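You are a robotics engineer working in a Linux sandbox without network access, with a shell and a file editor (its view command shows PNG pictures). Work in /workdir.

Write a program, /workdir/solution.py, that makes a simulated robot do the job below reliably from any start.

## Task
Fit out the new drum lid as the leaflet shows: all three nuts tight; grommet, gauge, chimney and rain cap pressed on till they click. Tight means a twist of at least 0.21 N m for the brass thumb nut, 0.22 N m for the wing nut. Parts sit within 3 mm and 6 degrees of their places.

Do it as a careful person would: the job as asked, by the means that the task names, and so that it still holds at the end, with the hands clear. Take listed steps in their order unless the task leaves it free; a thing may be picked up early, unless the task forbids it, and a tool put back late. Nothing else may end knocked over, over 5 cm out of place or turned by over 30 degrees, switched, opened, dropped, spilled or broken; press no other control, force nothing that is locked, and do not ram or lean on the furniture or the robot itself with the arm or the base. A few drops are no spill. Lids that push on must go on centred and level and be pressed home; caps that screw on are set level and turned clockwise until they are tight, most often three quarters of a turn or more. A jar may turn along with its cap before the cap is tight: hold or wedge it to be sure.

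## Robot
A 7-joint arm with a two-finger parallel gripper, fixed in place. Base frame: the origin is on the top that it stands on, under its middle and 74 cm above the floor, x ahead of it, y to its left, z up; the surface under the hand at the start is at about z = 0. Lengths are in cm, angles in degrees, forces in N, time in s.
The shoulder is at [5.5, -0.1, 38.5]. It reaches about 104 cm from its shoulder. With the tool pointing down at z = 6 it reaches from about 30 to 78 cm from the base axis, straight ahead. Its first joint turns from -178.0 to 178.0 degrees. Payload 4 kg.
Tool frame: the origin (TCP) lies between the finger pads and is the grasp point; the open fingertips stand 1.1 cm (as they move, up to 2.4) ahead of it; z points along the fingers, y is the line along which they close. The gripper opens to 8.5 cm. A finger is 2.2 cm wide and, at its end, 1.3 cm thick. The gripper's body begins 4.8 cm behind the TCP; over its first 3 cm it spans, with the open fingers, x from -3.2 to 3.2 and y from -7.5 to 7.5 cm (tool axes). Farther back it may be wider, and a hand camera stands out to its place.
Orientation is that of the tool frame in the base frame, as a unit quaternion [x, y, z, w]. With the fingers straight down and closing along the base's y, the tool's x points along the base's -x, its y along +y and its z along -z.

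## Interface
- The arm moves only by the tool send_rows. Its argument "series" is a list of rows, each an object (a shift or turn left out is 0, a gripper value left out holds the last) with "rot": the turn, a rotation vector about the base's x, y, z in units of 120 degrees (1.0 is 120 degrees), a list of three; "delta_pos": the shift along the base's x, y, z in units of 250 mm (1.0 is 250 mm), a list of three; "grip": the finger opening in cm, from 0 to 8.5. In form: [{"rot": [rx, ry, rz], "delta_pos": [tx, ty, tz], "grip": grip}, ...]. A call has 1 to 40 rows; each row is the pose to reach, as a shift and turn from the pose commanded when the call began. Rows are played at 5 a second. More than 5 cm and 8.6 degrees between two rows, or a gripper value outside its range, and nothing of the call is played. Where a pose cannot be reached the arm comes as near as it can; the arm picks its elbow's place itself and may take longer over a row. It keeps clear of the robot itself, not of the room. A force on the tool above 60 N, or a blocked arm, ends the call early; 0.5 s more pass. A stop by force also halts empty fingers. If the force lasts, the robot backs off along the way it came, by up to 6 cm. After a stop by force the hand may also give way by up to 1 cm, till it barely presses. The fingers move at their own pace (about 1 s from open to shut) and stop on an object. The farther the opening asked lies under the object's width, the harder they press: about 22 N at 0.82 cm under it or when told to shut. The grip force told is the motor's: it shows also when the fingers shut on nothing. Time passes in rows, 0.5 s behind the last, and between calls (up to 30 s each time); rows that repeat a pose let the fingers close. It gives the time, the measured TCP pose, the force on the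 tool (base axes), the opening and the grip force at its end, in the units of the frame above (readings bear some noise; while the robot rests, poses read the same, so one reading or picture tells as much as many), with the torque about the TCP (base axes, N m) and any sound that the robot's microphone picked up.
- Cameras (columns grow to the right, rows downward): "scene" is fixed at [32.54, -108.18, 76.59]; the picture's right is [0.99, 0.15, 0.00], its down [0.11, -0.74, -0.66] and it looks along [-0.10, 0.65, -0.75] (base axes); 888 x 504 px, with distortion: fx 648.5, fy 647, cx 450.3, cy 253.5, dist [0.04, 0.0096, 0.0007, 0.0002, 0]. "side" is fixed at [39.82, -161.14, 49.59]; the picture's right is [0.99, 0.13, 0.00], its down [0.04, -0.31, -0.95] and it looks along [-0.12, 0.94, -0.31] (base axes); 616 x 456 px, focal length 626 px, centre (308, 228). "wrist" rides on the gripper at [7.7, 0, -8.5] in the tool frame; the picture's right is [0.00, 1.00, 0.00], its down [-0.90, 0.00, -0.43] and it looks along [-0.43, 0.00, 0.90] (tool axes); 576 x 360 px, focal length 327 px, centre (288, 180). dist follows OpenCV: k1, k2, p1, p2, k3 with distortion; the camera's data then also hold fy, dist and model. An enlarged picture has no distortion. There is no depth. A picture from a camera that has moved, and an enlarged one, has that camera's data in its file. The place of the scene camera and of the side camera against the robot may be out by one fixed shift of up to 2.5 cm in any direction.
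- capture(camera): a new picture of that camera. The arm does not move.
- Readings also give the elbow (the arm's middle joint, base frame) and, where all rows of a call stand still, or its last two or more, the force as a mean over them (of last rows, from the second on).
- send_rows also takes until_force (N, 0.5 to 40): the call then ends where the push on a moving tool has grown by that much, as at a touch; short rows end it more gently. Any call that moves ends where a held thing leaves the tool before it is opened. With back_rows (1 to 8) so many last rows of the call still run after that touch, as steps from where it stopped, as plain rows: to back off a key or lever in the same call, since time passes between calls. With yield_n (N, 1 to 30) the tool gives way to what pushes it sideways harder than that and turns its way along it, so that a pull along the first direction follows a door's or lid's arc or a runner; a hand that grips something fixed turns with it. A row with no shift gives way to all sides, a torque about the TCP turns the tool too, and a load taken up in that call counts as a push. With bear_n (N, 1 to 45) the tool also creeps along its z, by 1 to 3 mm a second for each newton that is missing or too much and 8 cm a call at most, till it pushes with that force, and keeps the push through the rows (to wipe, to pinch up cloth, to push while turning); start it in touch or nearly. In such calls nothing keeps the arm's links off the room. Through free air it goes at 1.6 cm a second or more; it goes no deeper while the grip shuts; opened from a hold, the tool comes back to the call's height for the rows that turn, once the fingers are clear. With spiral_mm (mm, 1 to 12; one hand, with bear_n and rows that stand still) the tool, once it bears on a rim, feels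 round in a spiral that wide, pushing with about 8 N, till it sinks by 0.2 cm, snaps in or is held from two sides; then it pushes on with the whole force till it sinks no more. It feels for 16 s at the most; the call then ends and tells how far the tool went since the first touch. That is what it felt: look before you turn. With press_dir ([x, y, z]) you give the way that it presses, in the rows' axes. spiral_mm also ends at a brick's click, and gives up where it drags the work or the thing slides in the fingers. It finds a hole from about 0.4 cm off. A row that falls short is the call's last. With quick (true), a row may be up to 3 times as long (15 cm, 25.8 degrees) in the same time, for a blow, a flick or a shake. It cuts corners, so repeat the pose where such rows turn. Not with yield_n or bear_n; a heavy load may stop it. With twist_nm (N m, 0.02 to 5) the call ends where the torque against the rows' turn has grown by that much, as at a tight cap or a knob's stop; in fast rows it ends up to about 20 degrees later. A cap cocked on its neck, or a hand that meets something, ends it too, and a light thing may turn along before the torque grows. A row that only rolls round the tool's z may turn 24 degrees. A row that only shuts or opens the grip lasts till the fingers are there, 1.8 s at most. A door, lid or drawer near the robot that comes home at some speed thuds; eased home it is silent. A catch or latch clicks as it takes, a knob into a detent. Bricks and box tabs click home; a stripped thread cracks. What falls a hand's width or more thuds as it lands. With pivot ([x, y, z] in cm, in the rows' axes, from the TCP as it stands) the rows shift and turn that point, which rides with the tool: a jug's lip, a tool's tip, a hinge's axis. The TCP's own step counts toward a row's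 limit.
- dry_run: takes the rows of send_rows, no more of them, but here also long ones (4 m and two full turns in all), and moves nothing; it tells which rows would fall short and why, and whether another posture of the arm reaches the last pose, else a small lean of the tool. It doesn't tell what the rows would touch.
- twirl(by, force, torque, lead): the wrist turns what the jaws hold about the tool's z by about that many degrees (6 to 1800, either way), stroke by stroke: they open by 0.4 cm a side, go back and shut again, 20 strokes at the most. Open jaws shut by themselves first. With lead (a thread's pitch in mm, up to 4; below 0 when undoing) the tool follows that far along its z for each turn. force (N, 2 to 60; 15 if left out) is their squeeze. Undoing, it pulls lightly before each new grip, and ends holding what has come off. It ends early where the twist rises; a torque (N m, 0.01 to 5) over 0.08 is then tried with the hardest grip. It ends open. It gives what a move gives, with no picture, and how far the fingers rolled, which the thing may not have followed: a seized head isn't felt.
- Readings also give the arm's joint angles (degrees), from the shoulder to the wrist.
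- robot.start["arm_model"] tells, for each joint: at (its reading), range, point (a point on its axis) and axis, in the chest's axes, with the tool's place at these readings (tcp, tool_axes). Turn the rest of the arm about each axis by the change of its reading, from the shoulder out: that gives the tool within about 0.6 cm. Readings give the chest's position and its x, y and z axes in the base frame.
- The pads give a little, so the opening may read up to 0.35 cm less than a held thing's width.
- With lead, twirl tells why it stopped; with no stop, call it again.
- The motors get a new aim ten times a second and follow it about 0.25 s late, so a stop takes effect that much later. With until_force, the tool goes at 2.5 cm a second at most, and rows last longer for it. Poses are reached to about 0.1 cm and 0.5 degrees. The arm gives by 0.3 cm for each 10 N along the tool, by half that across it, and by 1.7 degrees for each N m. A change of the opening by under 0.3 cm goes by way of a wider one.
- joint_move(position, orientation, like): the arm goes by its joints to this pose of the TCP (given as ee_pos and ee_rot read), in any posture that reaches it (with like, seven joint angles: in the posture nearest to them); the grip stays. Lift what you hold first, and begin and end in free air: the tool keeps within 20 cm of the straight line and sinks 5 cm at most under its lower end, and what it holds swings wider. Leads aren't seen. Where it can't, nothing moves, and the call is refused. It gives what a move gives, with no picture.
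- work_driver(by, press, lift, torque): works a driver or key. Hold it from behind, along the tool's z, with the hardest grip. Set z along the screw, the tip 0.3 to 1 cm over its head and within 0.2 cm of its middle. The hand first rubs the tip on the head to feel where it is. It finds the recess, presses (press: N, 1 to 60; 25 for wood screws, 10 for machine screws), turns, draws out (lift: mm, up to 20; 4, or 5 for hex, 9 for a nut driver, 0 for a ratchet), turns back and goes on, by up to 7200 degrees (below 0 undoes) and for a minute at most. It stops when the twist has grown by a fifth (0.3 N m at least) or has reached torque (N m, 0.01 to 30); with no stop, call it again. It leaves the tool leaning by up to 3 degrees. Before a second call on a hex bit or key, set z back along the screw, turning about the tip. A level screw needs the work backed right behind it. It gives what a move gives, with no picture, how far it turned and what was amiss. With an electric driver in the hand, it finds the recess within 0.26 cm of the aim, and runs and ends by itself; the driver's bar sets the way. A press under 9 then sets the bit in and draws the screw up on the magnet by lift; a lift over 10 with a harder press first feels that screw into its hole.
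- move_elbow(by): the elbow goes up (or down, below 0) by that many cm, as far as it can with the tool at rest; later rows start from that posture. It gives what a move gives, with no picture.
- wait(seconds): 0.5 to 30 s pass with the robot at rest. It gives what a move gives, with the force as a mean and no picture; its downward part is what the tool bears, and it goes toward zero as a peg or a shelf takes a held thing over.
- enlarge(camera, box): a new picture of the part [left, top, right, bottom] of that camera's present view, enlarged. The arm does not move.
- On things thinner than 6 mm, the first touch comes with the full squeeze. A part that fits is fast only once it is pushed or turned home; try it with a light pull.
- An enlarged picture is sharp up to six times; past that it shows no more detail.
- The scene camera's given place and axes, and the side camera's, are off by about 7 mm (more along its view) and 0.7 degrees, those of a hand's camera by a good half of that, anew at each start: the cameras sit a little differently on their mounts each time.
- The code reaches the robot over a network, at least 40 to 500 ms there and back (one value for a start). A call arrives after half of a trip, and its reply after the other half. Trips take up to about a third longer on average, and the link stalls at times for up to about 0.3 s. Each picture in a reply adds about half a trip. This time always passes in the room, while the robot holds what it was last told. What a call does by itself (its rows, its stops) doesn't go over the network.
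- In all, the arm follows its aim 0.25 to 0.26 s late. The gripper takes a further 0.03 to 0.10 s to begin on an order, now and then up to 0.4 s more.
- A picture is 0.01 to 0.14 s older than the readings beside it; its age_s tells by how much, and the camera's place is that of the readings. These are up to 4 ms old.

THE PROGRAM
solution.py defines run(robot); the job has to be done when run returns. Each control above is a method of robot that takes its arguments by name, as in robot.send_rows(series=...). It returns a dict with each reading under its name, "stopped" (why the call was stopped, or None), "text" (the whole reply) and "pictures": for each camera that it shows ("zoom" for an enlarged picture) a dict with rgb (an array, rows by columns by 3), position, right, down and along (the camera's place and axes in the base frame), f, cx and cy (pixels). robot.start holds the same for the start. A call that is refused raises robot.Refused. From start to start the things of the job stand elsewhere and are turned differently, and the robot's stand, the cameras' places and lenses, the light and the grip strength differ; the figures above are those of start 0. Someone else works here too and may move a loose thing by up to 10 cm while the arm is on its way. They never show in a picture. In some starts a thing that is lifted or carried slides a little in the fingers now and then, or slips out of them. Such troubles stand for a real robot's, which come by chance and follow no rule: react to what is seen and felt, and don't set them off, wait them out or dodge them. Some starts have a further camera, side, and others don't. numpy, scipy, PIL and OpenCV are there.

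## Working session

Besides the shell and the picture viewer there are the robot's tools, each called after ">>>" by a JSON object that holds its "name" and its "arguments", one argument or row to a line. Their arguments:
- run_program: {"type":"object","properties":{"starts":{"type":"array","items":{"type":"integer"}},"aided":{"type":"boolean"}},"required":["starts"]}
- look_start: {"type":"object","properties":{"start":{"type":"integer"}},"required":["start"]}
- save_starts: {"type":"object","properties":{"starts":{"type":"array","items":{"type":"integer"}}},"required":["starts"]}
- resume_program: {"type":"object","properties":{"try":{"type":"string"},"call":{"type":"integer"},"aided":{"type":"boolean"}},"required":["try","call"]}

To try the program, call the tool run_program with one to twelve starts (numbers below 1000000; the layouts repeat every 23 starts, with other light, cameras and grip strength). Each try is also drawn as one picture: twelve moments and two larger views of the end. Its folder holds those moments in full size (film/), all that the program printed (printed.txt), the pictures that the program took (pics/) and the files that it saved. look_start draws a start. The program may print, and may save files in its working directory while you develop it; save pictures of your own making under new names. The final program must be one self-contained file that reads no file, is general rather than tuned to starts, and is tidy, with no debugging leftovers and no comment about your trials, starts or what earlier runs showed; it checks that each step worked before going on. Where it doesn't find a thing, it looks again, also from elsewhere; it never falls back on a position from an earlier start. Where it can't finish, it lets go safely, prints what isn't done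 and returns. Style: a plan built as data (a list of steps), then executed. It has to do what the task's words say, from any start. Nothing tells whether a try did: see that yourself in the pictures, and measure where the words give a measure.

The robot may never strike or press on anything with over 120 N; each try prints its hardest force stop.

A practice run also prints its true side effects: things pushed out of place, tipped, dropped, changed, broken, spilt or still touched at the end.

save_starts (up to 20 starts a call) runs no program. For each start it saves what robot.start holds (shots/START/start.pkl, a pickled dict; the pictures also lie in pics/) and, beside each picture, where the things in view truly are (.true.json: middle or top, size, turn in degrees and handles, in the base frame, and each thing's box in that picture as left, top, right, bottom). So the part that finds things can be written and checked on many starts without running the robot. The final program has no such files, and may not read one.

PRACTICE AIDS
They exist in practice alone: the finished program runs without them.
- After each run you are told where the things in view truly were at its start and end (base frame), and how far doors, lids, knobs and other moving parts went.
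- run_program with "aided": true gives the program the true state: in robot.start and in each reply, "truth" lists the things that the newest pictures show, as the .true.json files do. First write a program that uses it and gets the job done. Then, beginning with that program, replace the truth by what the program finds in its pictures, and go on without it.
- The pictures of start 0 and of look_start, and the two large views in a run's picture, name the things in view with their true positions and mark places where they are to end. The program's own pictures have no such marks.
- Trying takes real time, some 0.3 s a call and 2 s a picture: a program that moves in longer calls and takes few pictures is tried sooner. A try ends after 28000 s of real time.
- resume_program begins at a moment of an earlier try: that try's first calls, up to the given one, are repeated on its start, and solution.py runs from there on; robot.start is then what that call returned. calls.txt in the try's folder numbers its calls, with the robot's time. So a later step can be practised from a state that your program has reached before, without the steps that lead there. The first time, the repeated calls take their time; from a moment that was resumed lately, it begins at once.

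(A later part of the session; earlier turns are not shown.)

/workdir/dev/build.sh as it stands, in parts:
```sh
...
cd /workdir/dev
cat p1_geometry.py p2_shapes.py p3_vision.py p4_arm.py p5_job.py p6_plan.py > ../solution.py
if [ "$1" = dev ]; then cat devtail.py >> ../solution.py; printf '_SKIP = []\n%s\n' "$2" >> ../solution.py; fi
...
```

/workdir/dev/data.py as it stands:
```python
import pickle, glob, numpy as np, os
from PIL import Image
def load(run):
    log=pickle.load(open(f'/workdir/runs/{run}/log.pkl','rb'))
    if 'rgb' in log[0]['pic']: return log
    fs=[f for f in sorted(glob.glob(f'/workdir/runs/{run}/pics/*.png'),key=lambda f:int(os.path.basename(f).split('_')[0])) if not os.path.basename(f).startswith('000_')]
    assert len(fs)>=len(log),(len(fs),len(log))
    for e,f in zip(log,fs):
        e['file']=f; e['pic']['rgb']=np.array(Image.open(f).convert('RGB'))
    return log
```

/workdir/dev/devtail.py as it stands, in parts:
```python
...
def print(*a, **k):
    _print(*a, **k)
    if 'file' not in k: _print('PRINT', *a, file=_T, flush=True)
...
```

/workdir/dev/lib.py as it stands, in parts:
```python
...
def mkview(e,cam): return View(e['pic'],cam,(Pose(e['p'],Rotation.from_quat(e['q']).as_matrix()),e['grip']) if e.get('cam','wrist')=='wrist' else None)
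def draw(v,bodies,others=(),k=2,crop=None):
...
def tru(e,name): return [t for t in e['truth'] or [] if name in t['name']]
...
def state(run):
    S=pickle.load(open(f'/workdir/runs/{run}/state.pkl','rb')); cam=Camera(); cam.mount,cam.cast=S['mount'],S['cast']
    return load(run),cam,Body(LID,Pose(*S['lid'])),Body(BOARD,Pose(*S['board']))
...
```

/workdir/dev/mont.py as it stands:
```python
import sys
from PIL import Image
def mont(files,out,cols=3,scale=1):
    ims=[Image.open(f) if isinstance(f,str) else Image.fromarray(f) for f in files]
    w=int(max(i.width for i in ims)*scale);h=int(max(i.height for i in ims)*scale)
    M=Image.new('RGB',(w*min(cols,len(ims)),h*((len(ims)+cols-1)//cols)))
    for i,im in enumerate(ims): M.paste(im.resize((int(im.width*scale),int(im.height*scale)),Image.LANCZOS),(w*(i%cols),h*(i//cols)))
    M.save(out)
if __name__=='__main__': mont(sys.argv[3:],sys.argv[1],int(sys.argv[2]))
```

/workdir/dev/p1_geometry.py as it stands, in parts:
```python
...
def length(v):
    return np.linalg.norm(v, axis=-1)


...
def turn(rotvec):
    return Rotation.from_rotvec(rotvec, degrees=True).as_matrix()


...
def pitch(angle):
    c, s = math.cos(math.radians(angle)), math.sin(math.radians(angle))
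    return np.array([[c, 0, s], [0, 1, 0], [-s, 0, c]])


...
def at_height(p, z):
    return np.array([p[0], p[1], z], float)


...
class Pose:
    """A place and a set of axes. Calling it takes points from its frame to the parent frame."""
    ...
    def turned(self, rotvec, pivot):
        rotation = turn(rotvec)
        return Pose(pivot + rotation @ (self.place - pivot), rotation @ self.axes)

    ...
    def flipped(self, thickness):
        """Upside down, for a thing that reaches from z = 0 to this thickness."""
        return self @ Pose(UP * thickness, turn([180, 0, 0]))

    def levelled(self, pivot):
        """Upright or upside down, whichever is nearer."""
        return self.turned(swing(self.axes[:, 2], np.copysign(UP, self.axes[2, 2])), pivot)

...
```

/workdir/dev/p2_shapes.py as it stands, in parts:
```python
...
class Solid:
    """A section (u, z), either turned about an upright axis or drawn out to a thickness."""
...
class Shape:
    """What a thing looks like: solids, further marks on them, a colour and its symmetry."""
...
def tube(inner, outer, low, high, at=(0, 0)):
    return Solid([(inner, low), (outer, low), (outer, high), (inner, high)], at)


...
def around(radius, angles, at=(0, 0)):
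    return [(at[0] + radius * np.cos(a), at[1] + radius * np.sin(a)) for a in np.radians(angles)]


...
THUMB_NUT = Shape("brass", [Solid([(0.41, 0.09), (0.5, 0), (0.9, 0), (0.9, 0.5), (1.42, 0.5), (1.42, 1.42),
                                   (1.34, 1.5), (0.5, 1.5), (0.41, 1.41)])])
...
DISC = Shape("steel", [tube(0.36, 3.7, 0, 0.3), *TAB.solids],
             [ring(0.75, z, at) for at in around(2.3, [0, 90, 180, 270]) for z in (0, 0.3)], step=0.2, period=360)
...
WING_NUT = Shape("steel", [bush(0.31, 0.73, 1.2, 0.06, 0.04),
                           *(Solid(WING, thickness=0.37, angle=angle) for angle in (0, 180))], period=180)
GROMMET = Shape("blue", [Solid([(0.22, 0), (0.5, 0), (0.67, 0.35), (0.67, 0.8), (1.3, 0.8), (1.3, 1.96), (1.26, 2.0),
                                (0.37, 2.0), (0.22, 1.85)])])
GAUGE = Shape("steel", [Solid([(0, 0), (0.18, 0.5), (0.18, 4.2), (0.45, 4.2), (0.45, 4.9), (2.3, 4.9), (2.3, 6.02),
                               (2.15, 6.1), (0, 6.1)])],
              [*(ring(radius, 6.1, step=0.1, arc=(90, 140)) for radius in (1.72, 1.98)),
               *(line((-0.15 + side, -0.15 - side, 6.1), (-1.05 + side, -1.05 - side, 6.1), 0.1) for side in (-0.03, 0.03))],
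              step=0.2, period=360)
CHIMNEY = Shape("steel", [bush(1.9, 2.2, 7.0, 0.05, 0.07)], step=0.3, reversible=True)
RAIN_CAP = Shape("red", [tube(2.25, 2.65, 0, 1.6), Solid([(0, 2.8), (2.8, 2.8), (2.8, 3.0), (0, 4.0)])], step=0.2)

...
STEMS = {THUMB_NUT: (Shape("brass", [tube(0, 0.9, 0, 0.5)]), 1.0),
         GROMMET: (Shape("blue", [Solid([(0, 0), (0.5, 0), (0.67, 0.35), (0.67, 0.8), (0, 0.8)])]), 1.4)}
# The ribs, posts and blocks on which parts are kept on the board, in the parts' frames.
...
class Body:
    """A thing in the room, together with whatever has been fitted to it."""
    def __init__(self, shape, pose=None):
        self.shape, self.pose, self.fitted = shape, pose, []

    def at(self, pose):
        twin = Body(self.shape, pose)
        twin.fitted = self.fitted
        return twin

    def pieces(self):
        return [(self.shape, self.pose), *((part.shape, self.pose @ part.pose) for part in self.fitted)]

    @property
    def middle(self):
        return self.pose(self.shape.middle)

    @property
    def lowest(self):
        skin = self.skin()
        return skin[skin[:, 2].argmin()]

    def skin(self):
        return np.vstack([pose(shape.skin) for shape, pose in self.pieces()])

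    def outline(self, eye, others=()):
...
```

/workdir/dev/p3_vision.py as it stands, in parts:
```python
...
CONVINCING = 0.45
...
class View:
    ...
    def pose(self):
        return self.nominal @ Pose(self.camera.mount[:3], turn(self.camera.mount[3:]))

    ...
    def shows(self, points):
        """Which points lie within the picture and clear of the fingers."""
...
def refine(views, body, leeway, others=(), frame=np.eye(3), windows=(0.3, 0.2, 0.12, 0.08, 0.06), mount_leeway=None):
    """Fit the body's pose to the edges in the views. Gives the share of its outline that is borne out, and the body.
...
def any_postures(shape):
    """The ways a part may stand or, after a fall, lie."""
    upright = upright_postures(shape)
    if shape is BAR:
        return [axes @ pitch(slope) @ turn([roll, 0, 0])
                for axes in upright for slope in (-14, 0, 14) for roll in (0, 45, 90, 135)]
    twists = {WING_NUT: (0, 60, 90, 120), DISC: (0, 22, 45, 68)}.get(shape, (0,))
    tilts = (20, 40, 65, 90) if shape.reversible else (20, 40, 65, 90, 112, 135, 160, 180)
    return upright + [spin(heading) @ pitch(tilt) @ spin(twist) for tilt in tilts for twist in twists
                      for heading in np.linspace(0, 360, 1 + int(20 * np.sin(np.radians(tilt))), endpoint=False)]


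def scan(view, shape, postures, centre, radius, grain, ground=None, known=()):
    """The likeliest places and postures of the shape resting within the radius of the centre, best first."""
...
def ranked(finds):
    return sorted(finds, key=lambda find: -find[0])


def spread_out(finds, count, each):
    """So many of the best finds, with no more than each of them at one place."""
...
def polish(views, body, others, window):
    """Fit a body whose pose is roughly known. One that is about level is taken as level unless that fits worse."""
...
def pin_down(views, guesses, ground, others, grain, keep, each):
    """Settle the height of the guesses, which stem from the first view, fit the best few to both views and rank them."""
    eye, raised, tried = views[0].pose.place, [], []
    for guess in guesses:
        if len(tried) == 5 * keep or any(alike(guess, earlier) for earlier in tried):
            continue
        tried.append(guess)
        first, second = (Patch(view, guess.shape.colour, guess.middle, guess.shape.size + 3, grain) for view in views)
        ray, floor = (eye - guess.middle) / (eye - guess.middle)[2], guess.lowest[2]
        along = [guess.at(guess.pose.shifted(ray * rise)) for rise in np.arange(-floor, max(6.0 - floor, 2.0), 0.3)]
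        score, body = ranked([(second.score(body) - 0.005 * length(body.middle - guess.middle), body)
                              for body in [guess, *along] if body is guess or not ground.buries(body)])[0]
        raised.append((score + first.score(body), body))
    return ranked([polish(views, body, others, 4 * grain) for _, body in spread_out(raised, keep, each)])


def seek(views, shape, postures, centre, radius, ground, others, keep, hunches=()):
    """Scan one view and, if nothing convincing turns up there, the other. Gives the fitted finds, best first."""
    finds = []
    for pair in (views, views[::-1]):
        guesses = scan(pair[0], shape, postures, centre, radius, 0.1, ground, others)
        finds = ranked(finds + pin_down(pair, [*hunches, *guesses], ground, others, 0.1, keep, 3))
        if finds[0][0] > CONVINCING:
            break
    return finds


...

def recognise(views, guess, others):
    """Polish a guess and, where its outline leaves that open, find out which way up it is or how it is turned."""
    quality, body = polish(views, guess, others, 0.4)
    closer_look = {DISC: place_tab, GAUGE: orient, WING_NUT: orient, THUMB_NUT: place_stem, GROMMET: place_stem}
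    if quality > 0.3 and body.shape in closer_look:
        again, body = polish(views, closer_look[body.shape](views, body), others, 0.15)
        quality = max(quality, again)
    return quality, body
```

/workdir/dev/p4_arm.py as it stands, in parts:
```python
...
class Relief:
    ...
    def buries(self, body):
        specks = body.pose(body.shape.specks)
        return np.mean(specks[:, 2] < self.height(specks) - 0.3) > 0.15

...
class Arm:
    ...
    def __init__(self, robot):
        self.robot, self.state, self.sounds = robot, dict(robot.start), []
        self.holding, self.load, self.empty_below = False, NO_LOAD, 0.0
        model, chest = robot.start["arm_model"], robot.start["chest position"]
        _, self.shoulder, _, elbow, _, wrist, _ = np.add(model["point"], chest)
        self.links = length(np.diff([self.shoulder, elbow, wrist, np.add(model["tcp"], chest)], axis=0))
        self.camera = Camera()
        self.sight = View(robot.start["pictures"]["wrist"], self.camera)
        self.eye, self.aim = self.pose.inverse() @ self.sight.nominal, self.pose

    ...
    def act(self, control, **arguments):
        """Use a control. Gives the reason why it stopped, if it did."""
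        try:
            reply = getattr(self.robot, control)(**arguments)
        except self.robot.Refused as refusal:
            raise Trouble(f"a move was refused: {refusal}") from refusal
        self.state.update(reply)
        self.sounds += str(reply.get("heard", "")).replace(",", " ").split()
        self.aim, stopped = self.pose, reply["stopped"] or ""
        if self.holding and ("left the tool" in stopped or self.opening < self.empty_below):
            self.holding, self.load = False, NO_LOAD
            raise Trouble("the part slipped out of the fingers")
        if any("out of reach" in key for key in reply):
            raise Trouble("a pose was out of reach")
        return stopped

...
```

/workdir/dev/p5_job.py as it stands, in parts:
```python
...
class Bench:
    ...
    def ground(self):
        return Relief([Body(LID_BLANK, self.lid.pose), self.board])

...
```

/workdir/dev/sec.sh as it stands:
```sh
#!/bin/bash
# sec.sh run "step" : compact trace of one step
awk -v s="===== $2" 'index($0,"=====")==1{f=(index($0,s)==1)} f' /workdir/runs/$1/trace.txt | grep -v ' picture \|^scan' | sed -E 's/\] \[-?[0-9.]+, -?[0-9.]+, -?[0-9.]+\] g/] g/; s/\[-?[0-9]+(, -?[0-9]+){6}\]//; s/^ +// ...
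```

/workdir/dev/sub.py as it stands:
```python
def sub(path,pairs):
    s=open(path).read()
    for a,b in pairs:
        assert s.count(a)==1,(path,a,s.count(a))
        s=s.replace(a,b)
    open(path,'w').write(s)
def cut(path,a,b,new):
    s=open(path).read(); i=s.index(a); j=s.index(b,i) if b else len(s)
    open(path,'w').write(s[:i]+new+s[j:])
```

```bash
cd /workdir/dev; export OMP_NUM_THREADS=1; cat > t28.py <<'E'
from lib import *
L,cam,lid,board=state('022_start57'); F=[f for f in pickle.load(open('/workdir/runs/022_start57/fits.pkl','rb')) if f['key']=='cap']
ims=[]
for f in F:
    b=Body(RAIN_CAP,Pose(*f['fit'])); t=tru(L[f['pic']],'cap'); print(f['pic'],round(f['q'],2),b.middle,round(b.pose.tilt),t and (t[0]['centre'],t[0].get('tilt')))
    if f['q']>.39 and f['pic']>190 and len(ims)<12:
        for j in (f['pic']-1,f['pic']): ims.append(draw(mkview(L[j],cam),[b],crop=4))
mont(ims,'/tmp/a.png',4,1)
E
python3 t28.py
```

```text
184 0.76 [ 47.25 -48.71   2.91] 0 ([47.2, -48.7, 3.0], 0)
189 0.06 [ 16.74 -22.77  12.8 ] 0 ([39.7, -34.5, 2.0], 158)
189 0.09 [ 17.2  -23.87  10.63] 17 ([39.7, -34.5, 2.0], 158)
195 0.4 [ 39.78 -34.64   1.64] 159 ([39.7, -34.6, 2.0], 158)
195 0.56 [ 39.84 -34.86   1.75] 7 ([39.7, -34.6, 2.0], 158)
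200 0.24 [ 39.8  -34.92   1.84] 29 ([40.2, -34.4, 2.0], 158)
200 0.53 [ 40.25 -34.36   1.69] 23 ([40.2, -34.4, 2.0], 158)
207 0.2 [ 17.37 -21.33   7.41] 0 ([16.9, -23.1, 12.9], 177)
207 0.4 [ 16.41 -22.48  11.11] 42 ([16.9, -23.1, 12.9], 177)
209 0.33 [ 16.87 -23.29  12.78] 0 ([16.9, -23.1, 12.9], 177)
209 0.59 [ 16.95 -23.14  12.68] 177 ([16.9, -23.1, 12.9], 177)
212 0.18 [ 44.35 -49.18   3.69] 92 ([44.4, -49.0, 3.8], 87)
212 0.42 [ 44.48 -48.98   3.69] 85 ([44.4, -49.0, 3.8], 87)
216 0.44 [ 44.49 -48.95   3.57] 86 ([44.4, -49.0, 3.8], 87)
216 0.44 [ 44.49 -48.95   3.57] 86 ([44.4, -49.0, 3.8], 87)
220 0.41 [ 44.46 -48.91   3.52] 86 ([44.4, -49.0, 3.8], 87)
220 0.4 [ 44.47 -48.93   3.53] 86 ([44.4, -49.0, 3.8], 87)
224 0.38 [ 44.49 -48.88   3.35] 85 ([44.4, -49.0, 3.8], 87)
224 0.43 [ 44.48 -48.97   3.56] 87 ([44.4, -49.0, 3.8], 87)
```

View /tmp/a.png

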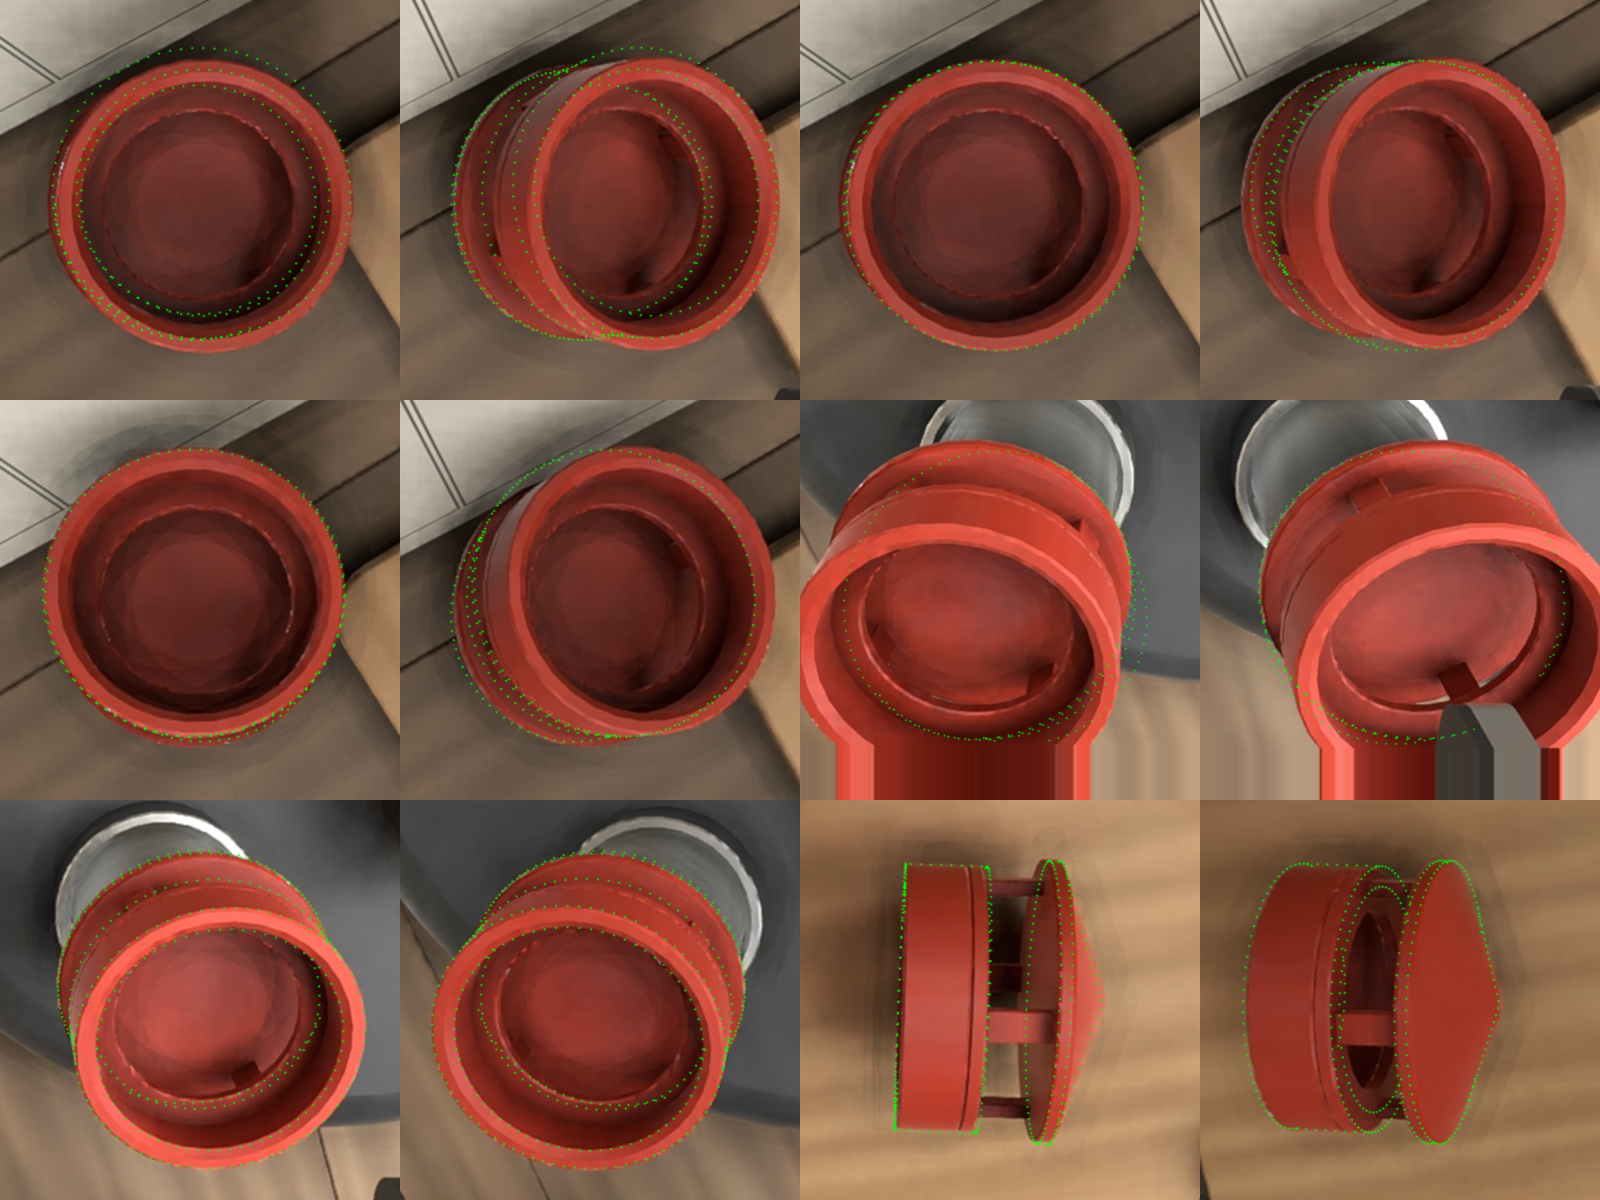

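```bash
cd /workdir/runs; for d in 020_start* 022_start*; do o=$(/workdir/dev/sec.sh $d chimney 400 | grep -A200 '^DROP\|slipped' | grep '^DROP\|^recognise chimney q 0.[4-9]\|^polish chimney q 0.[4-9]' | sed -E 's/(recognise|polish) chimney //; s/true-est \[[^]]*\]//; s/\[[0-9.]*s\]//' | tr -s ' ' | head -4 | tr '\n' ';'); echo "$d $(grep -c 'FAILED rain cap too' $d/trace.txt) $o" | cut -c1-290; done; python3 - <<'E'
import pickle
L=pickle.load(open('/workdir/runs/022_start49/log.pkl','rb'))
print([t for t in L[-1]['truth'] if 'chimney' in t['name']])
L=pickle.load(open('/workdir/runs/022_start50/log.pkl','rb'))
print([t for t in L[-1]['truth'] if 'chimney' in t['name']])
E
```

```text
020_start0 0 DROP at [ 32.79 -36.08 11.95];q 0.66 [ 37.74 -39.87 0.97] tilt 0.0 yaw 0.0 | tilt 0 yaw -23.0 ;q 0.64 [ 15.29 -22.25 4.48] tilt 0.0 yaw -0.8 | tilt 0 yaw -23.0 ;
020_start1 0 DROP at [ 41.96 -45.65 10.33];q 0.67 [ 42.07 -45.39 0.99] tilt 0.0 yaw 0.0 | tilt 0 yaw -46.0 ;q 0.68 [ 15.24 -23.7 4.56] tilt 0.0 yaw -1.7 | tilt 0 yaw -47.0 ;
020_start11 0 DROP at [ 34.95 -37.93 12.01];q 0.71 [ 40.73 -42.37 0.9 ] tilt 0.0 yaw 0.0 | tilt 0 yaw -45.0 ;q 0.78 [ 16.19 -23. 4.49] tilt 0.0 yaw 13.6 | tilt 0 yaw -31.0 ;
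020_start2 1 DROP at [ 34.25 -38.4 10.97];q 0.59 [ 35.36 -31.66 2.16] tilt 90.1 yaw -34.1 | tilt 90 yaw 56.0 ;q 0.53 [ 32.98 -62.16 3.18] tilt 90.5 yaw -154.2 | tilt 90 yaw 116.0 ;q 0.62 [ 15.88 -25.41 4.53] tilt 0.0 yaw 30.1 | tilt 180 yaw 75.0 ;
020_start23 0 DROP at [ 19.5 -26.01 13.76];
020_start3 0 DROP at [ 15.41 -22.99 12.3 ];q 0.65 [ 15.29 -22.92 4.59] tilt 0.0 yaw -42.1 | tilt 0 yaw -42.0 ;q 0.72 [ 15.3 -22.97 4.52] tilt 0.0 yaw -42.0 | tilt 0 yaw -42.0 ;
020_start4 0 DROP at [ 27.97 -33.51 12.64];q 0.62 [ 43.52 -35.59 2.57] tilt 92.9 yaw 175.2 | tilt 87 yaw -93.0 ;
020_start5 0 DROP at [ 19.21 -25.1 14.07];q 0.70 [ 22.52 -22.01 6.69] tilt 90.3 yaw -48.3 | tilt 90 yaw 41.0 ;q 0.54 [ 36.41 -52.5 3.14] tilt 90.0 yaw -48.3 | tilt 90 yaw -139.0 ;q 0.54 [ 36.41 -52.5 3.14] tilt 90.0 yaw -48.3 | tilt 90 yaw -139.0 ;
020_start6 0 DROP at [ 16.01 -24.18 14.33];q 0.78 [ 15.77 -24.01 4.48] tilt 0.0 yaw -46.5 | tilt 0 yaw -44.0 ;q 0.75 [ 15.57 -23.98 4.48] tilt 0.0 yaw -46.4 | tilt 0 yaw -46.0 ;q 0.73 [ 15.57 -23.97 4.45] tilt 0.0 yaw -46.1 | tilt 0 yaw -45.0 ;
020_start7 0 DROP at [ 30.55 -34.57 13.69];q 0.40 [ 28.64 -48.24 -0.18] tilt 80.6 yaw 134.0 | tilt 90 yaw -135.0 ;q 0.67 [ 41.84 -33.2 2.05] tilt 89.6 yaw 135.3 | tilt 90 yaw -135.0 ;
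020_start8 0 DROP at [ 16.36 -24.02 14.34];q 0.43 [ 16.47 -24.12 5.31] tilt 18.1 yaw 103.7 | tilt 16 yaw -42.0 ;q 0.43 [ 16.46 -24.12 5.31] tilt 18.0 yaw 103.7 | tilt 16 yaw -42.0 ;q 0.44 [ 16.49 -24.13 5.27] tilt 18.4 yaw 103.7 | tilt 16 yaw -42.0 ;
020_start9 0 DROP at [ 15.58 -21.93 12.36];q 0.62 [ 15.86 -22.24 5.44] tilt 20.8 yaw 103.5 | tilt 20 yaw -41.0 ;q 0.62 [ 15.86 -22.28 5.46] tilt 21.3 yaw 103.4 | tilt 20 yaw -42.0 ;q 0.75 [ 15.69 -21.86 4.48] tilt 0.0 yaw 105.3 | tilt 0 yaw -42.0 ;
022_start46 0 DROP at [ 28.07 -35.83 12.76];q 0.59 [ 29.63 -40.49 2.65] tilt 93.7 yaw -110.3 | tilt 86 yaw 10.0 ;q 0.44 [ 38.05 -57.34 3.23] tilt 90.4 yaw 26.2 | tilt 90 yaw -63.0 ;q 0.47 [ 38.05 -57.33 3.24] tilt 90.3 yaw 26.4 | tilt 90 yaw -63.0 ;
022_start47 0 
022_start48 0 DROP at [ 15.82 -25.32 11.89];q 0.59 [ 15.81 -25.16 4.49] tilt 0.0 yaw 0.0 | tilt 0 yaw -43.0 ;q 0.61 [ 15.72 -25.18 4.55] tilt 0.0 yaw -0.1 | tilt 0 yaw -44.0 ;q 0.60 [ 15.7 -25.18 4.52] tilt 0.0 yaw -0.0 | tilt 0 yaw -44.0 ;
022_start49 1 DROP at [ 34.58 -37.33 10.21];q 0.61 [ 38.17 -40.02 3.31] tilt 99.8 yaw -25.2 | tilt 100 yaw -157.0 ;q 0.76 [ 15.24 -22.13 4.51] tilt 0.0 yaw 16.3 | tilt 180 yaw -152.0 ;
022_start50 0 DROP at [ 34.59 -38.16 10.61];q 0.73 [ 38.71 -40.15 0.92] tilt 0.0 yaw 0.0 | tilt 0 yaw 60.0 ;q 0.75 [ 15.03 -24.14 4.45] tilt 0.0 yaw 5.9 | tilt 0 yaw 66.0 ;
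022_start51 0 DROP at [ 27.88 -32.43 13.85];q 0.71 [ 34.24 -37.18 -0.06] tilt 0.0 yaw 0.0 | tilt 0 yaw -41.0 ;q 0.69 [ 16.72 -23.33 4.47] tilt 0.0 yaw -3.3 | tilt 0 yaw -44.0 ;
022_start52 1 DROP at [ 32.55 -36.42 7.81];q 0.49 [ 33.2 -32.84 2.22] tilt 90.3 yaw 75.0 | tilt 90 yaw -15.0 ;q 0.49 [ 33.2 -32.84 2.21] tilt 90.3 yaw 74.9 | tilt 90 yaw -15.0 ;q 0.44 [ 32. -61.31 3.15] tilt 89.6 yaw 27.1 | tilt 90 yaw 116.0 ;
022_start53 0 DROP at [ 17.65 -24.32 12.09];q 0.79 [ 17.76 -24.22 4.6 ] tilt 0.0 yaw -50.5 | tilt 0 yaw -48.0 ;q 0.77 [ 17.69 -24.21 4.45] tilt 0.0 yaw -50.8 | tilt 0 yaw -48.0 ;
022_start54 0 DROP at [ 28.78 -33.71 13.94];q 0.56 [ 42.81 -40.06 3.16] tilt 90.6 yaw -24.1 | tilt 89 yaw -113.0 ;q 0.64 [ 35.38 -56.01 0.96] tilt 0.0 yaw 0.0 | tilt 0 yaw -16.0 ;q 0.68 [ 16.23 -23.68 4.52] tilt 0.0 yaw 0.4 ;
022_start55 0 DROP at [ 14.42 -22.25 14.34];q 0.75 [ 19.37 -26.01 4.47] tilt 0.0 yaw 0.0 | tilt 0 yaw -34.0 ;q 0.72 [ 14.47 -22.1 4.47] tilt 0.0 yaw 1.1 | tilt 0 yaw -33.0 ;
022_start57 0 DROP at [ 41.5 -43.03 8.89];q 0.63 [ 41.53 -42.87 0.92] tilt 0.0 yaw 0.0 | tilt 0 yaw -45.0 ;q 0.61 [ 16.82 -23. 4.45] tilt 0.0 yaw -0.7 | tilt 0 yaw -46.0 ;
022_start73 0 DROP at [ 39.09 -41.95 13.56];q 0.56 [ 39.01 -41.65 0.94] tilt 0.0 yaw 0.0 | tilt 0 yaw -42.0 ;q 0.63 [ 15.08 -24.12 4.52] tilt 0.0 yaw -9.0 | tilt 0 yaw -51.0 ;
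[{'name': 'chimney pipe', 'centre': [15.3, -22.2, 8.0], 'size': [4.4, 4.4, 7.0], 'yaw': -152.0, 'tilt': 180, 'foot_top_z': [4.5, 11.5]}]
[{'name': 'chimney pipe', 'centre': [15.1, -24.1, 8.0], 'size': [4.4, 4.4, 7.0], 'yaw': 66.0, 'tilt': 0, 'foot_top_z': [4.5, 11.5]}]
```

```bash
cd /workdir/dev; cat sub.py; cat x_overturn.py; export OMP_NUM_THREADS=1; cat > t29.py <<'E'
from lib import *
L,cam,lid,board=state('022_start57'); F=[f for f in pickle.load(open('/workdir/runs/022_start57/fits.pkl','rb')) if f['key']=='cap']
C=[F[i] for i in (0,3,10,13)]
for name,sec,marks in [('old',[(2.25,0),(2.65,0),(2.65,1.6),(2.25,1.6)],0)]+[(f'{r} {z}',[(2.25,0),(2.65,0),(2.65,1.6),(r,1.6),(r,z)],0) for r in (1.8,1.87,1.94) for z in (1.3,1.4)]+[('one 1.87',[(2.25,0),(2.65,0),(2.65,1.6),(1.87,1.6)],0)]:
    S=Shape("red",[Solid(sec),Solid([(0, 2.8), (2.8, 2.8), (2.8, 3.0), (0, 4.0)])],step=.2); out=[]
    for f in C:
        vs=[mkview(L[j],cam) for j in (f['pic']-1,f['pic'])]
        q,b=polish(vs,Body(S,Pose(*f['fit'])),[],.4); q,b=polish(vs,b,[],.3); t=tru(L[f['pic']],'cap')[0]; out.append(f"{q:.2f} t{b.pose.tilt:.0f} {np.array(t['centre'])-b.middle}")
    print(name,*out,sep=' | ')
E
python3 t29.py
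```

```text
def sub(path,pairs):
    s=open(path).read()
    for a,b in pairs:
        assert s.count(a)==1,(path,a,s.count(a))
        s=s.replace(a,b)
    open(path,'w').write(s)
def cut(path,a,b,new):
    s=open(path).read(); i=s.index(a); j=s.index(b,i) if b else len(s)
    open(path,'w').write(s[:i]+new+s[j:])
def _true_tilt(part):
    T = [t for t in _R[0].truth if _NAMES[part.shape] in t['name']]
    return min(T, key=lambda t: length(np.array(t['centre']) - part.middle)).get('tilt', 0)
def _overturn(f, part):
    h = {THUMB_NUT: 1.0, GROMMET: 1.4, GAUGE: 5.5, WING_NUT: 1.0, RAIN_CAP: 2.3, CHIMNEY: 3.5}[part.shape]; f.picks = []
    for _ in range(5):
        try:
            views = f.bench.locate(part, [part.pose]); tilt = _true_tilt(part)
            if tilt > 150:
                if part.pose.tilt < 90: part.pose = part.pose.flipped(2 * h)
                return
            if abs(part.pose.tilt - tilt) < 30: part.pose = part.pose.flipped(2 * h)
            keep = dict(RESTING_TILTS); RESTING_TILTS[part.shape] = (0, 25, 90)
            try: f.lay_over(part, views)
            finally: RESTING_TILTS.update(keep)
            part.pose = part.pose.flipped(2 * h)
        except Trouble as e:
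            print('overturn', e); f.back_off()
def _run(robot):
    f = Fitter(robot); f.bench.survey([s.shape for s in PLAN]); s = f
    _pickle.dump(dict(n=_R[0].n, mount=s.arm.camera.mount, cast=s.arm.camera.cast, lid=_keep(s.bench.lid), board=_keep(s.bench.board)), open('state.pkl', 'wb'))
    for shape in (THUMB_NUT, GROMMET):
        part = [p for p in f.bench.loose if p.shape is shape][0]; _tag[0] = _NAMES[shape]; _log('=====', _tag[0])
        try:
            _overturn(f, part)
            for heading in (-50, 50):
                recognise(f.bench.look(part.middle, 22, CLOSE_UP, 0.6 * shape.size + 1.5, heading), part, f.bench.bodies(but=part))
        except Impasse as e: print('FAILED', e)
old | 0.76 t0 [-0.05  0.01  0.09] | 0.40 t159 [-0.07  0.02  0.41] | 0.59 t177 [-0.05  0.04  0.22] | 0.44 t86 [-0.09 -0.05  0.23]
1.8 1.3 | 0.76 t0 [-0.05  0.01  0.09] | 0.51 t162 [-0.04  0.07  0.21] | 0.60 t177 [-0.04  0.02  0.2 ] | 0.41 t86 [-0.13 -0.03  0.11]
1.8 1.4 | 0.76 t0 [-0.05  0.01  0.09] | 0.51 t162 [-0.04  0.06  0.22] | 0.60 t177 [-0.05  0.03  0.2 ] | 0.42 t86 [-0.1  -0.05  0.19]
1.87 1.3 | 0.76 t0 [-0.05  0.01  0.09] | 0.49 t162 [-0.04  0.07  0.25] | 0.61 t177 [-0.05  0.02  0.21] | 0.41 t86 [-0.12 -0.03  0.13]
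1.87 1.4 | 0.76 t0 [-0.05  0.01  0.09] | 0.50 t163 [-0.04  0.07  0.25] | 0.60 t177 [-0.05  0.01  0.2 ] | 0.41 t86 [-0.11 -0.05  0.17]
1.94 1.3 | 0.76 t0 [-0.05  0.01  0.09] | 0.43 t180 [-0.    0.    0.74] | 0.59 t177 [-0.05  0.03  0.22] | 0.41 t86 [-0.11 -0.04  0.15]
1.94 1.4 | 0.76 t0 [-0.05  0.01  0.09] | 0.44 t180 [0.   0.01 0.7 ] | 0.60 t177 [-0.05  0.04  0.22] | 0.42 t86 [-0.1  -0.05  0.18]
one 1.87 | 0.76 t0 [-0.05  0.01  0.09] | 0.50 t162 [-0.05  0.06  0.24] | 0.62 t177 [-0.05  0.02  0.2 ] | 0.41 t86 [-0.12 -0.04  0.14]
```

```bash
cd /workdir/dev; export OMP_NUM_THREADS=1; cat > t29.py <<'E'
from lib import *
L,cam,lid,board=state('022_start57'); F=[f for f in pickle.load(open('/workdir/runs/022_start57/fits.pkl','rb')) if f['key']=='cap']
C=[F[i] for i in (0,3,10,12,13)]
for h,lo,hi,R in [(1.6,2.8,3.0,2.8),(1.6,2.7,2.9,2.8),(1.6,2.6,2.9,2.8),(1.6,2.6,2.8,2.8),(1.6,2.7,3.0,2.8),(1.5,2.7,2.9,2.8),(1.5,2.6,2.8,2.8),(1.5,2.7,3.0,2.8),(1.5,2.8,3.0,2.8),(1.6,2.8,3.0,2.85),(1.6,2.7,2.9,2.85)]:
    S=Shape("red",[Solid([(2.25,0),(2.65,0),(2.65,h),(1.83,h)]),Solid([(0, lo), (R, lo), (R, hi), (0, 4.0)])],step=.2); out=[]
    for f in C:
        vs=[mkview(L[j],cam) for j in (f['pic']-1,f['pic'])]
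        q,b=polish(vs,Body(S,Pose(*f['fit'])),[],.4); q,b=polish(vs,b,[],.3); t=tru(L[f['pic']],'cap')[0]; out.append(f"{q:.2f} t{b.pose.tilt:.0f} {(np.array(t['centre'])-b.middle)[2]:.2f}")
    print(h,lo,hi,R,*out,sep=' | ')
E
python3 t29.py
```

```text
1.6 | 2.8 | 3.0 | 2.8 | 0.76 t0 0.09 | 0.51 t162 0.22 | 0.61 t177 0.20 | 0.42 t85 0.07 | 0.42 t86 0.15
1.6 | 2.7 | 2.9 | 2.8 | 0.77 t0 -0.01 | 0.49 t162 0.21 | 0.61 t177 0.21 | 0.47 t86 0.06 | 0.46 t87 0.13
1.6 | 2.6 | 2.9 | 2.8 | 0.77 t0 -0.01 | 0.48 t163 0.23 | 0.62 t177 0.20 | 0.36 t84 0.17 | 0.44 t87 0.07
1.6 | 2.6 | 2.8 | 2.8 | 0.78 t0 -0.11 | 0.48 t162 0.22 | 0.61 t177 0.22 | 0.41 t83 0.14 | 0.40 t84 0.17
1.6 | 2.7 | 3.0 | 2.8 | 0.75 t0 0.10 | 0.49 t162 0.22 | 0.60 t177 0.20 | 0.50 t87 0.13 | 0.51 t87 0.16
1.5 | 2.7 | 2.9 | 2.8 | 0.79 t0 -0.01 | 0.50 t162 0.19 | 0.65 t177 0.20 | 0.50 t87 0.09 | 0.52 t87 0.11
1.5 | 2.6 | 2.8 | 2.8 | 0.79 t0 -0.11 | 0.48 t162 0.20 | 0.64 t177 0.20 | 0.40 t85 0.22 | 0.40 t86 0.19
1.5 | 2.7 | 3.0 | 2.8 | 0.75 t0 0.10 | 0.50 t162 0.21 | 0.64 t177 0.21 | 0.60 t87 0.13 | 0.61 t87 0.16
1.5 | 2.8 | 3.0 | 2.8 | 0.75 t0 0.09 | 0.51 t162 0.22 | 0.65 t177 0.20 | 0.50 t87 0.16 | 0.53 t87 0.22
1.6 | 2.8 | 3.0 | 2.85 | 0.58 t0 0.25 | 0.51 t164 0.27 | 0.58 t178 0.22 | 0.42 t86 0.22 | 0.43 t86 0.24
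1.6 | 2.7 | 2.9 | 2.85 | 0.60 t0 0.15 | 0.51 t163 0.25 | 0.58 t178 0.22 | 0.44 t86 0.10 | 0.45 t87 0.16
```

```bash
cd /workdir/dev; export OMP_NUM_THREADS=1; python3 - <<'E'
from sub import *
sub('p2_shapes.py',[
('''RAIN_CAP = Shape("red", [tube(2.25, 2.65, 0, 1.6), Solid([(0, 2.8), (2.8, 2.8), (2.8, 3.0), (0, 4.0)])], step=0.2)''',
 '''RAIN_CAP = Shape("red", [Solid([(2.25, 0), (2.65, 0), (2.65, 1.5), (1.83, 1.5)]),
                         Solid([(0, 2.7), (2.8, 2.7), (2.8, 3.0), (0, 4.0)])], step=0.2)'''),
('''(0.67, 0.8), (0, 0.8)])]), 1.4)}''','''(0.67, 0.8), (0, 0.8)])]), 1.4),
         GAUGE: (Shape("steel", [tube(0, 0.18, 0.5, 4.2)]), 5.5)}'''),
('''        self.shape, self.pose, self.fitted = shape, pose, []
''','''        self.shape, self.pose, self.fitted, self.reversible = shape, pose, [], shape.reversible
'''),
('''    def skin(self):
        return np.vstack([pose(shape.skin)''','''    def overturned(self):
        """The pose in which its two ends have changed places."""
        return self.pose.flipped(self.shape.high[2])

    def skin(self):
        return np.vstack([pose(shape.skin)'''),
])
sub('p3_vision.py',[
('''        return [axes @ pitch(slope) @ turn([roll, 0, 0])
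                for axes in upright for slope in (-14, 0, 14) for roll in (0, 45, 90, 135)]''',
'''        return [axes @ pitch(slope) @ turn([roll, 0, 0])
                for axes in upright for slope, roll in [*product((-14, 0, 14), (0, 45, 90, 135)), (90, 0)]]'''),
('''    return ranked([polish(views, body, others, 4 * grain) for _, body in spread_out(raised, keep, each)])''',
'''    fits = [polish(views, body, others, 4 * grain) for _, body in spread_out(raised, keep, each)]
    return ranked([(0.0 if ground.buries(body) else quality, body) for quality, body in fits])'''),
('''    finds = []
    for pair in (views, views[::-1]):
        guesses = scan(pair[0], shape, postures, centre, radius, 0.1, ground, others)''',
'''    finds, grain = [], np.clip(0.035 * shape.size, 0.1, 0.2) if len(postures) > 50 else 0.1
    for pair in (views, views[::-1]):
        guesses = scan(pair[0], shape, postures, centre, radius, grain, ground, others)'''),
])
cut('p3_vision.py','def recognise',None,'''def place_mouth(views, cap):
    """A cap that lies open side up has much the same outline as an upright one, but its mouth shows."""
    overturned = cap.at(cap.pose.levelled(cap.middle)).overturned()
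    twins = [cap.at(overturned.turned(at_height(lean, 0), cap.middle)) for lean in around(22, range(0, 360, 60))]
    quality, twin = ranked([polish(views, twin, (), 0.4) for twin in twins])[0]
    return twin if quality > CONVINCING and twin.pose.tilt > 90 > cap.pose.tilt else cap


def recognise(views, guess, others):
    """Polish a guess and, where its outline leaves that open, find out which way up it is and how it is turned."""
    quality, body = polish(views, guess, others, 0.4)
    closer_looks = {DISC: [place_tab], GAUGE: [place_stem, orient], WING_NUT: [orient], THUMB_NUT: [place_stem],
                    GROMMET: [place_stem], RAIN_CAP: [place_mouth]}
    for closer_look in closer_looks.get(body.shape, ()) if quality > 0.3 else ():
        again, body = polish(views, closer_look(views, body), others, 0.15)
        quality = max(quality, again)
    return quality, body
''')
sub('p4_arm.py',[
('''        self.robot, self.state, self.sounds = robot, dict(robot.start), []
''','''        self.robot, self.state = robot, dict(robot.start)
        self.clicks = 0          # joints heard to snap shut, less those heard to pop open
'''),
('''    @property
    def clicked(self):
        """Whether a joint was heard to snap shut, and not to pop open since."""
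        return [sound for sound in self.sounds if sound in ("snap", "pop")][-1:] == ["snap"]
''','''    @property
    def clicked(self):
        return self.clicks > 0
'''),
('''        self.sounds += str(reply.get("heard", "")).replace(",", " ").split()
''','''        heard = str(reply.get("heard", ""))
        self.clicks += heard.count("snap") - heard.count("pop")
'''),
])
E
grep -ho '\] \(snap\|pop\|thud\|[a-z]*\)[a-z, ]* \(row\|$\)' /workdir/runs/02[02]_start*/trace.txt | sort | uniq -c | sort -rn | head; grep -h '\]  *[a-z]*,' /workdir/runs/0*/trace.txt | grep -o '\] [a-z]*, [a-z, ]*' | sort | uniq -c
```

```text
  18663 ]  
    804 ]  row
     51 ] snap row
      6 ] snap 
      3 ] pop 
      2 ] thud 
      1 ] thud, thud 
      1 ] snap, pop row 
      1 ] thud, thud 
```

```bash
cd /workdir/dev; export OMP_NUM_THREADS=1; cat > t30.py <<'E'
from lib import *
for s in (46,47,48,49,50,51,52,53,54,55,57,73):
    run=f'022_start{s}'; L,cam,lid,board=state(run); F=[f for f in pickle.load(open(f'/workdir/runs/{run}/fits.pkl','rb')) if f['key']=='gauge' and f['q']>.3]; seen=set(); out=[]
    for f in F:
        b=Body(GAUGE,Pose(*f['fit'])); t=tru(L[f['pic']],'gauge')
        if not t or f['pic'] in seen: continue
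        t=t[0]; flip=b.at(b.pose.flipped(11.0)); d=[length(np.array(t['centre'])-x.middle) for x in (b,flip)]
        if min(d)>1: continue
        seen.add(f['pic']); vs=[mkview(L[j],cam) for j in (f['pic']-1,f['pic'])]; right,wrong=(b,flip) if d[0]<d[1] else (flip,b)
        q=[refine(vs,Body(STEMS[GAUGE][0],x.pose),[.05]*3+[0]*3,[x],windows=(.15,.1,.06))[0] for x in (right,wrong)]
        out.append(f"t{right.pose.tilt:.0f} {q[0]:.2f}/{q[1]:.2f}")
    print(s,*out,sep=' | ',flush=True)
E
python3 t30.py
```

```text
46 | t0 0.00/0.21 | t0 0.00/0.16 | t53 0.79/0.12 | t0 0.00/0.16
47 | t0 0.00/0.24 | t0 0.00/0.25 | t0 0.00/0.25 | t0 0.00/0.21 | t66 0.63/0.07 | t62 0.35/0.22 | t61 0.34/0.22 | t58 0.28/0.18 | t57 0.82/0.18 | t66 0.38/0.13 | t58 0.54/0.14 | t66 0.67/0.06 | t61 0.56/0.12
48 | t0 0.00/0.17 | t68 0.40/0.09 | t67 0.49/0.09
49 | t0 0.00/0.20 | t65 0.82/0.13
50 | t6 0.00/0.14 | t0 0.00/0.22 | t0 0.00/0.14
51 | t0 0.00/0.17
52 | t0 0.00/0.19
53 | t0 0.00/0.19 | t75 0.50/0.06 | t68 0.70/0.05 | t0 0.00/0.14
54 | t0 0.00/0.24 | t66 0.66/0.02
55
57 | t0 0.00/0.20 | t66 0.64/0.13 | t69 0.66/0.17 | t0 0.00/0.12
73 | t0 0.00/0.17 | t0 0.00/0.20 | t163 0.21/0.00
```

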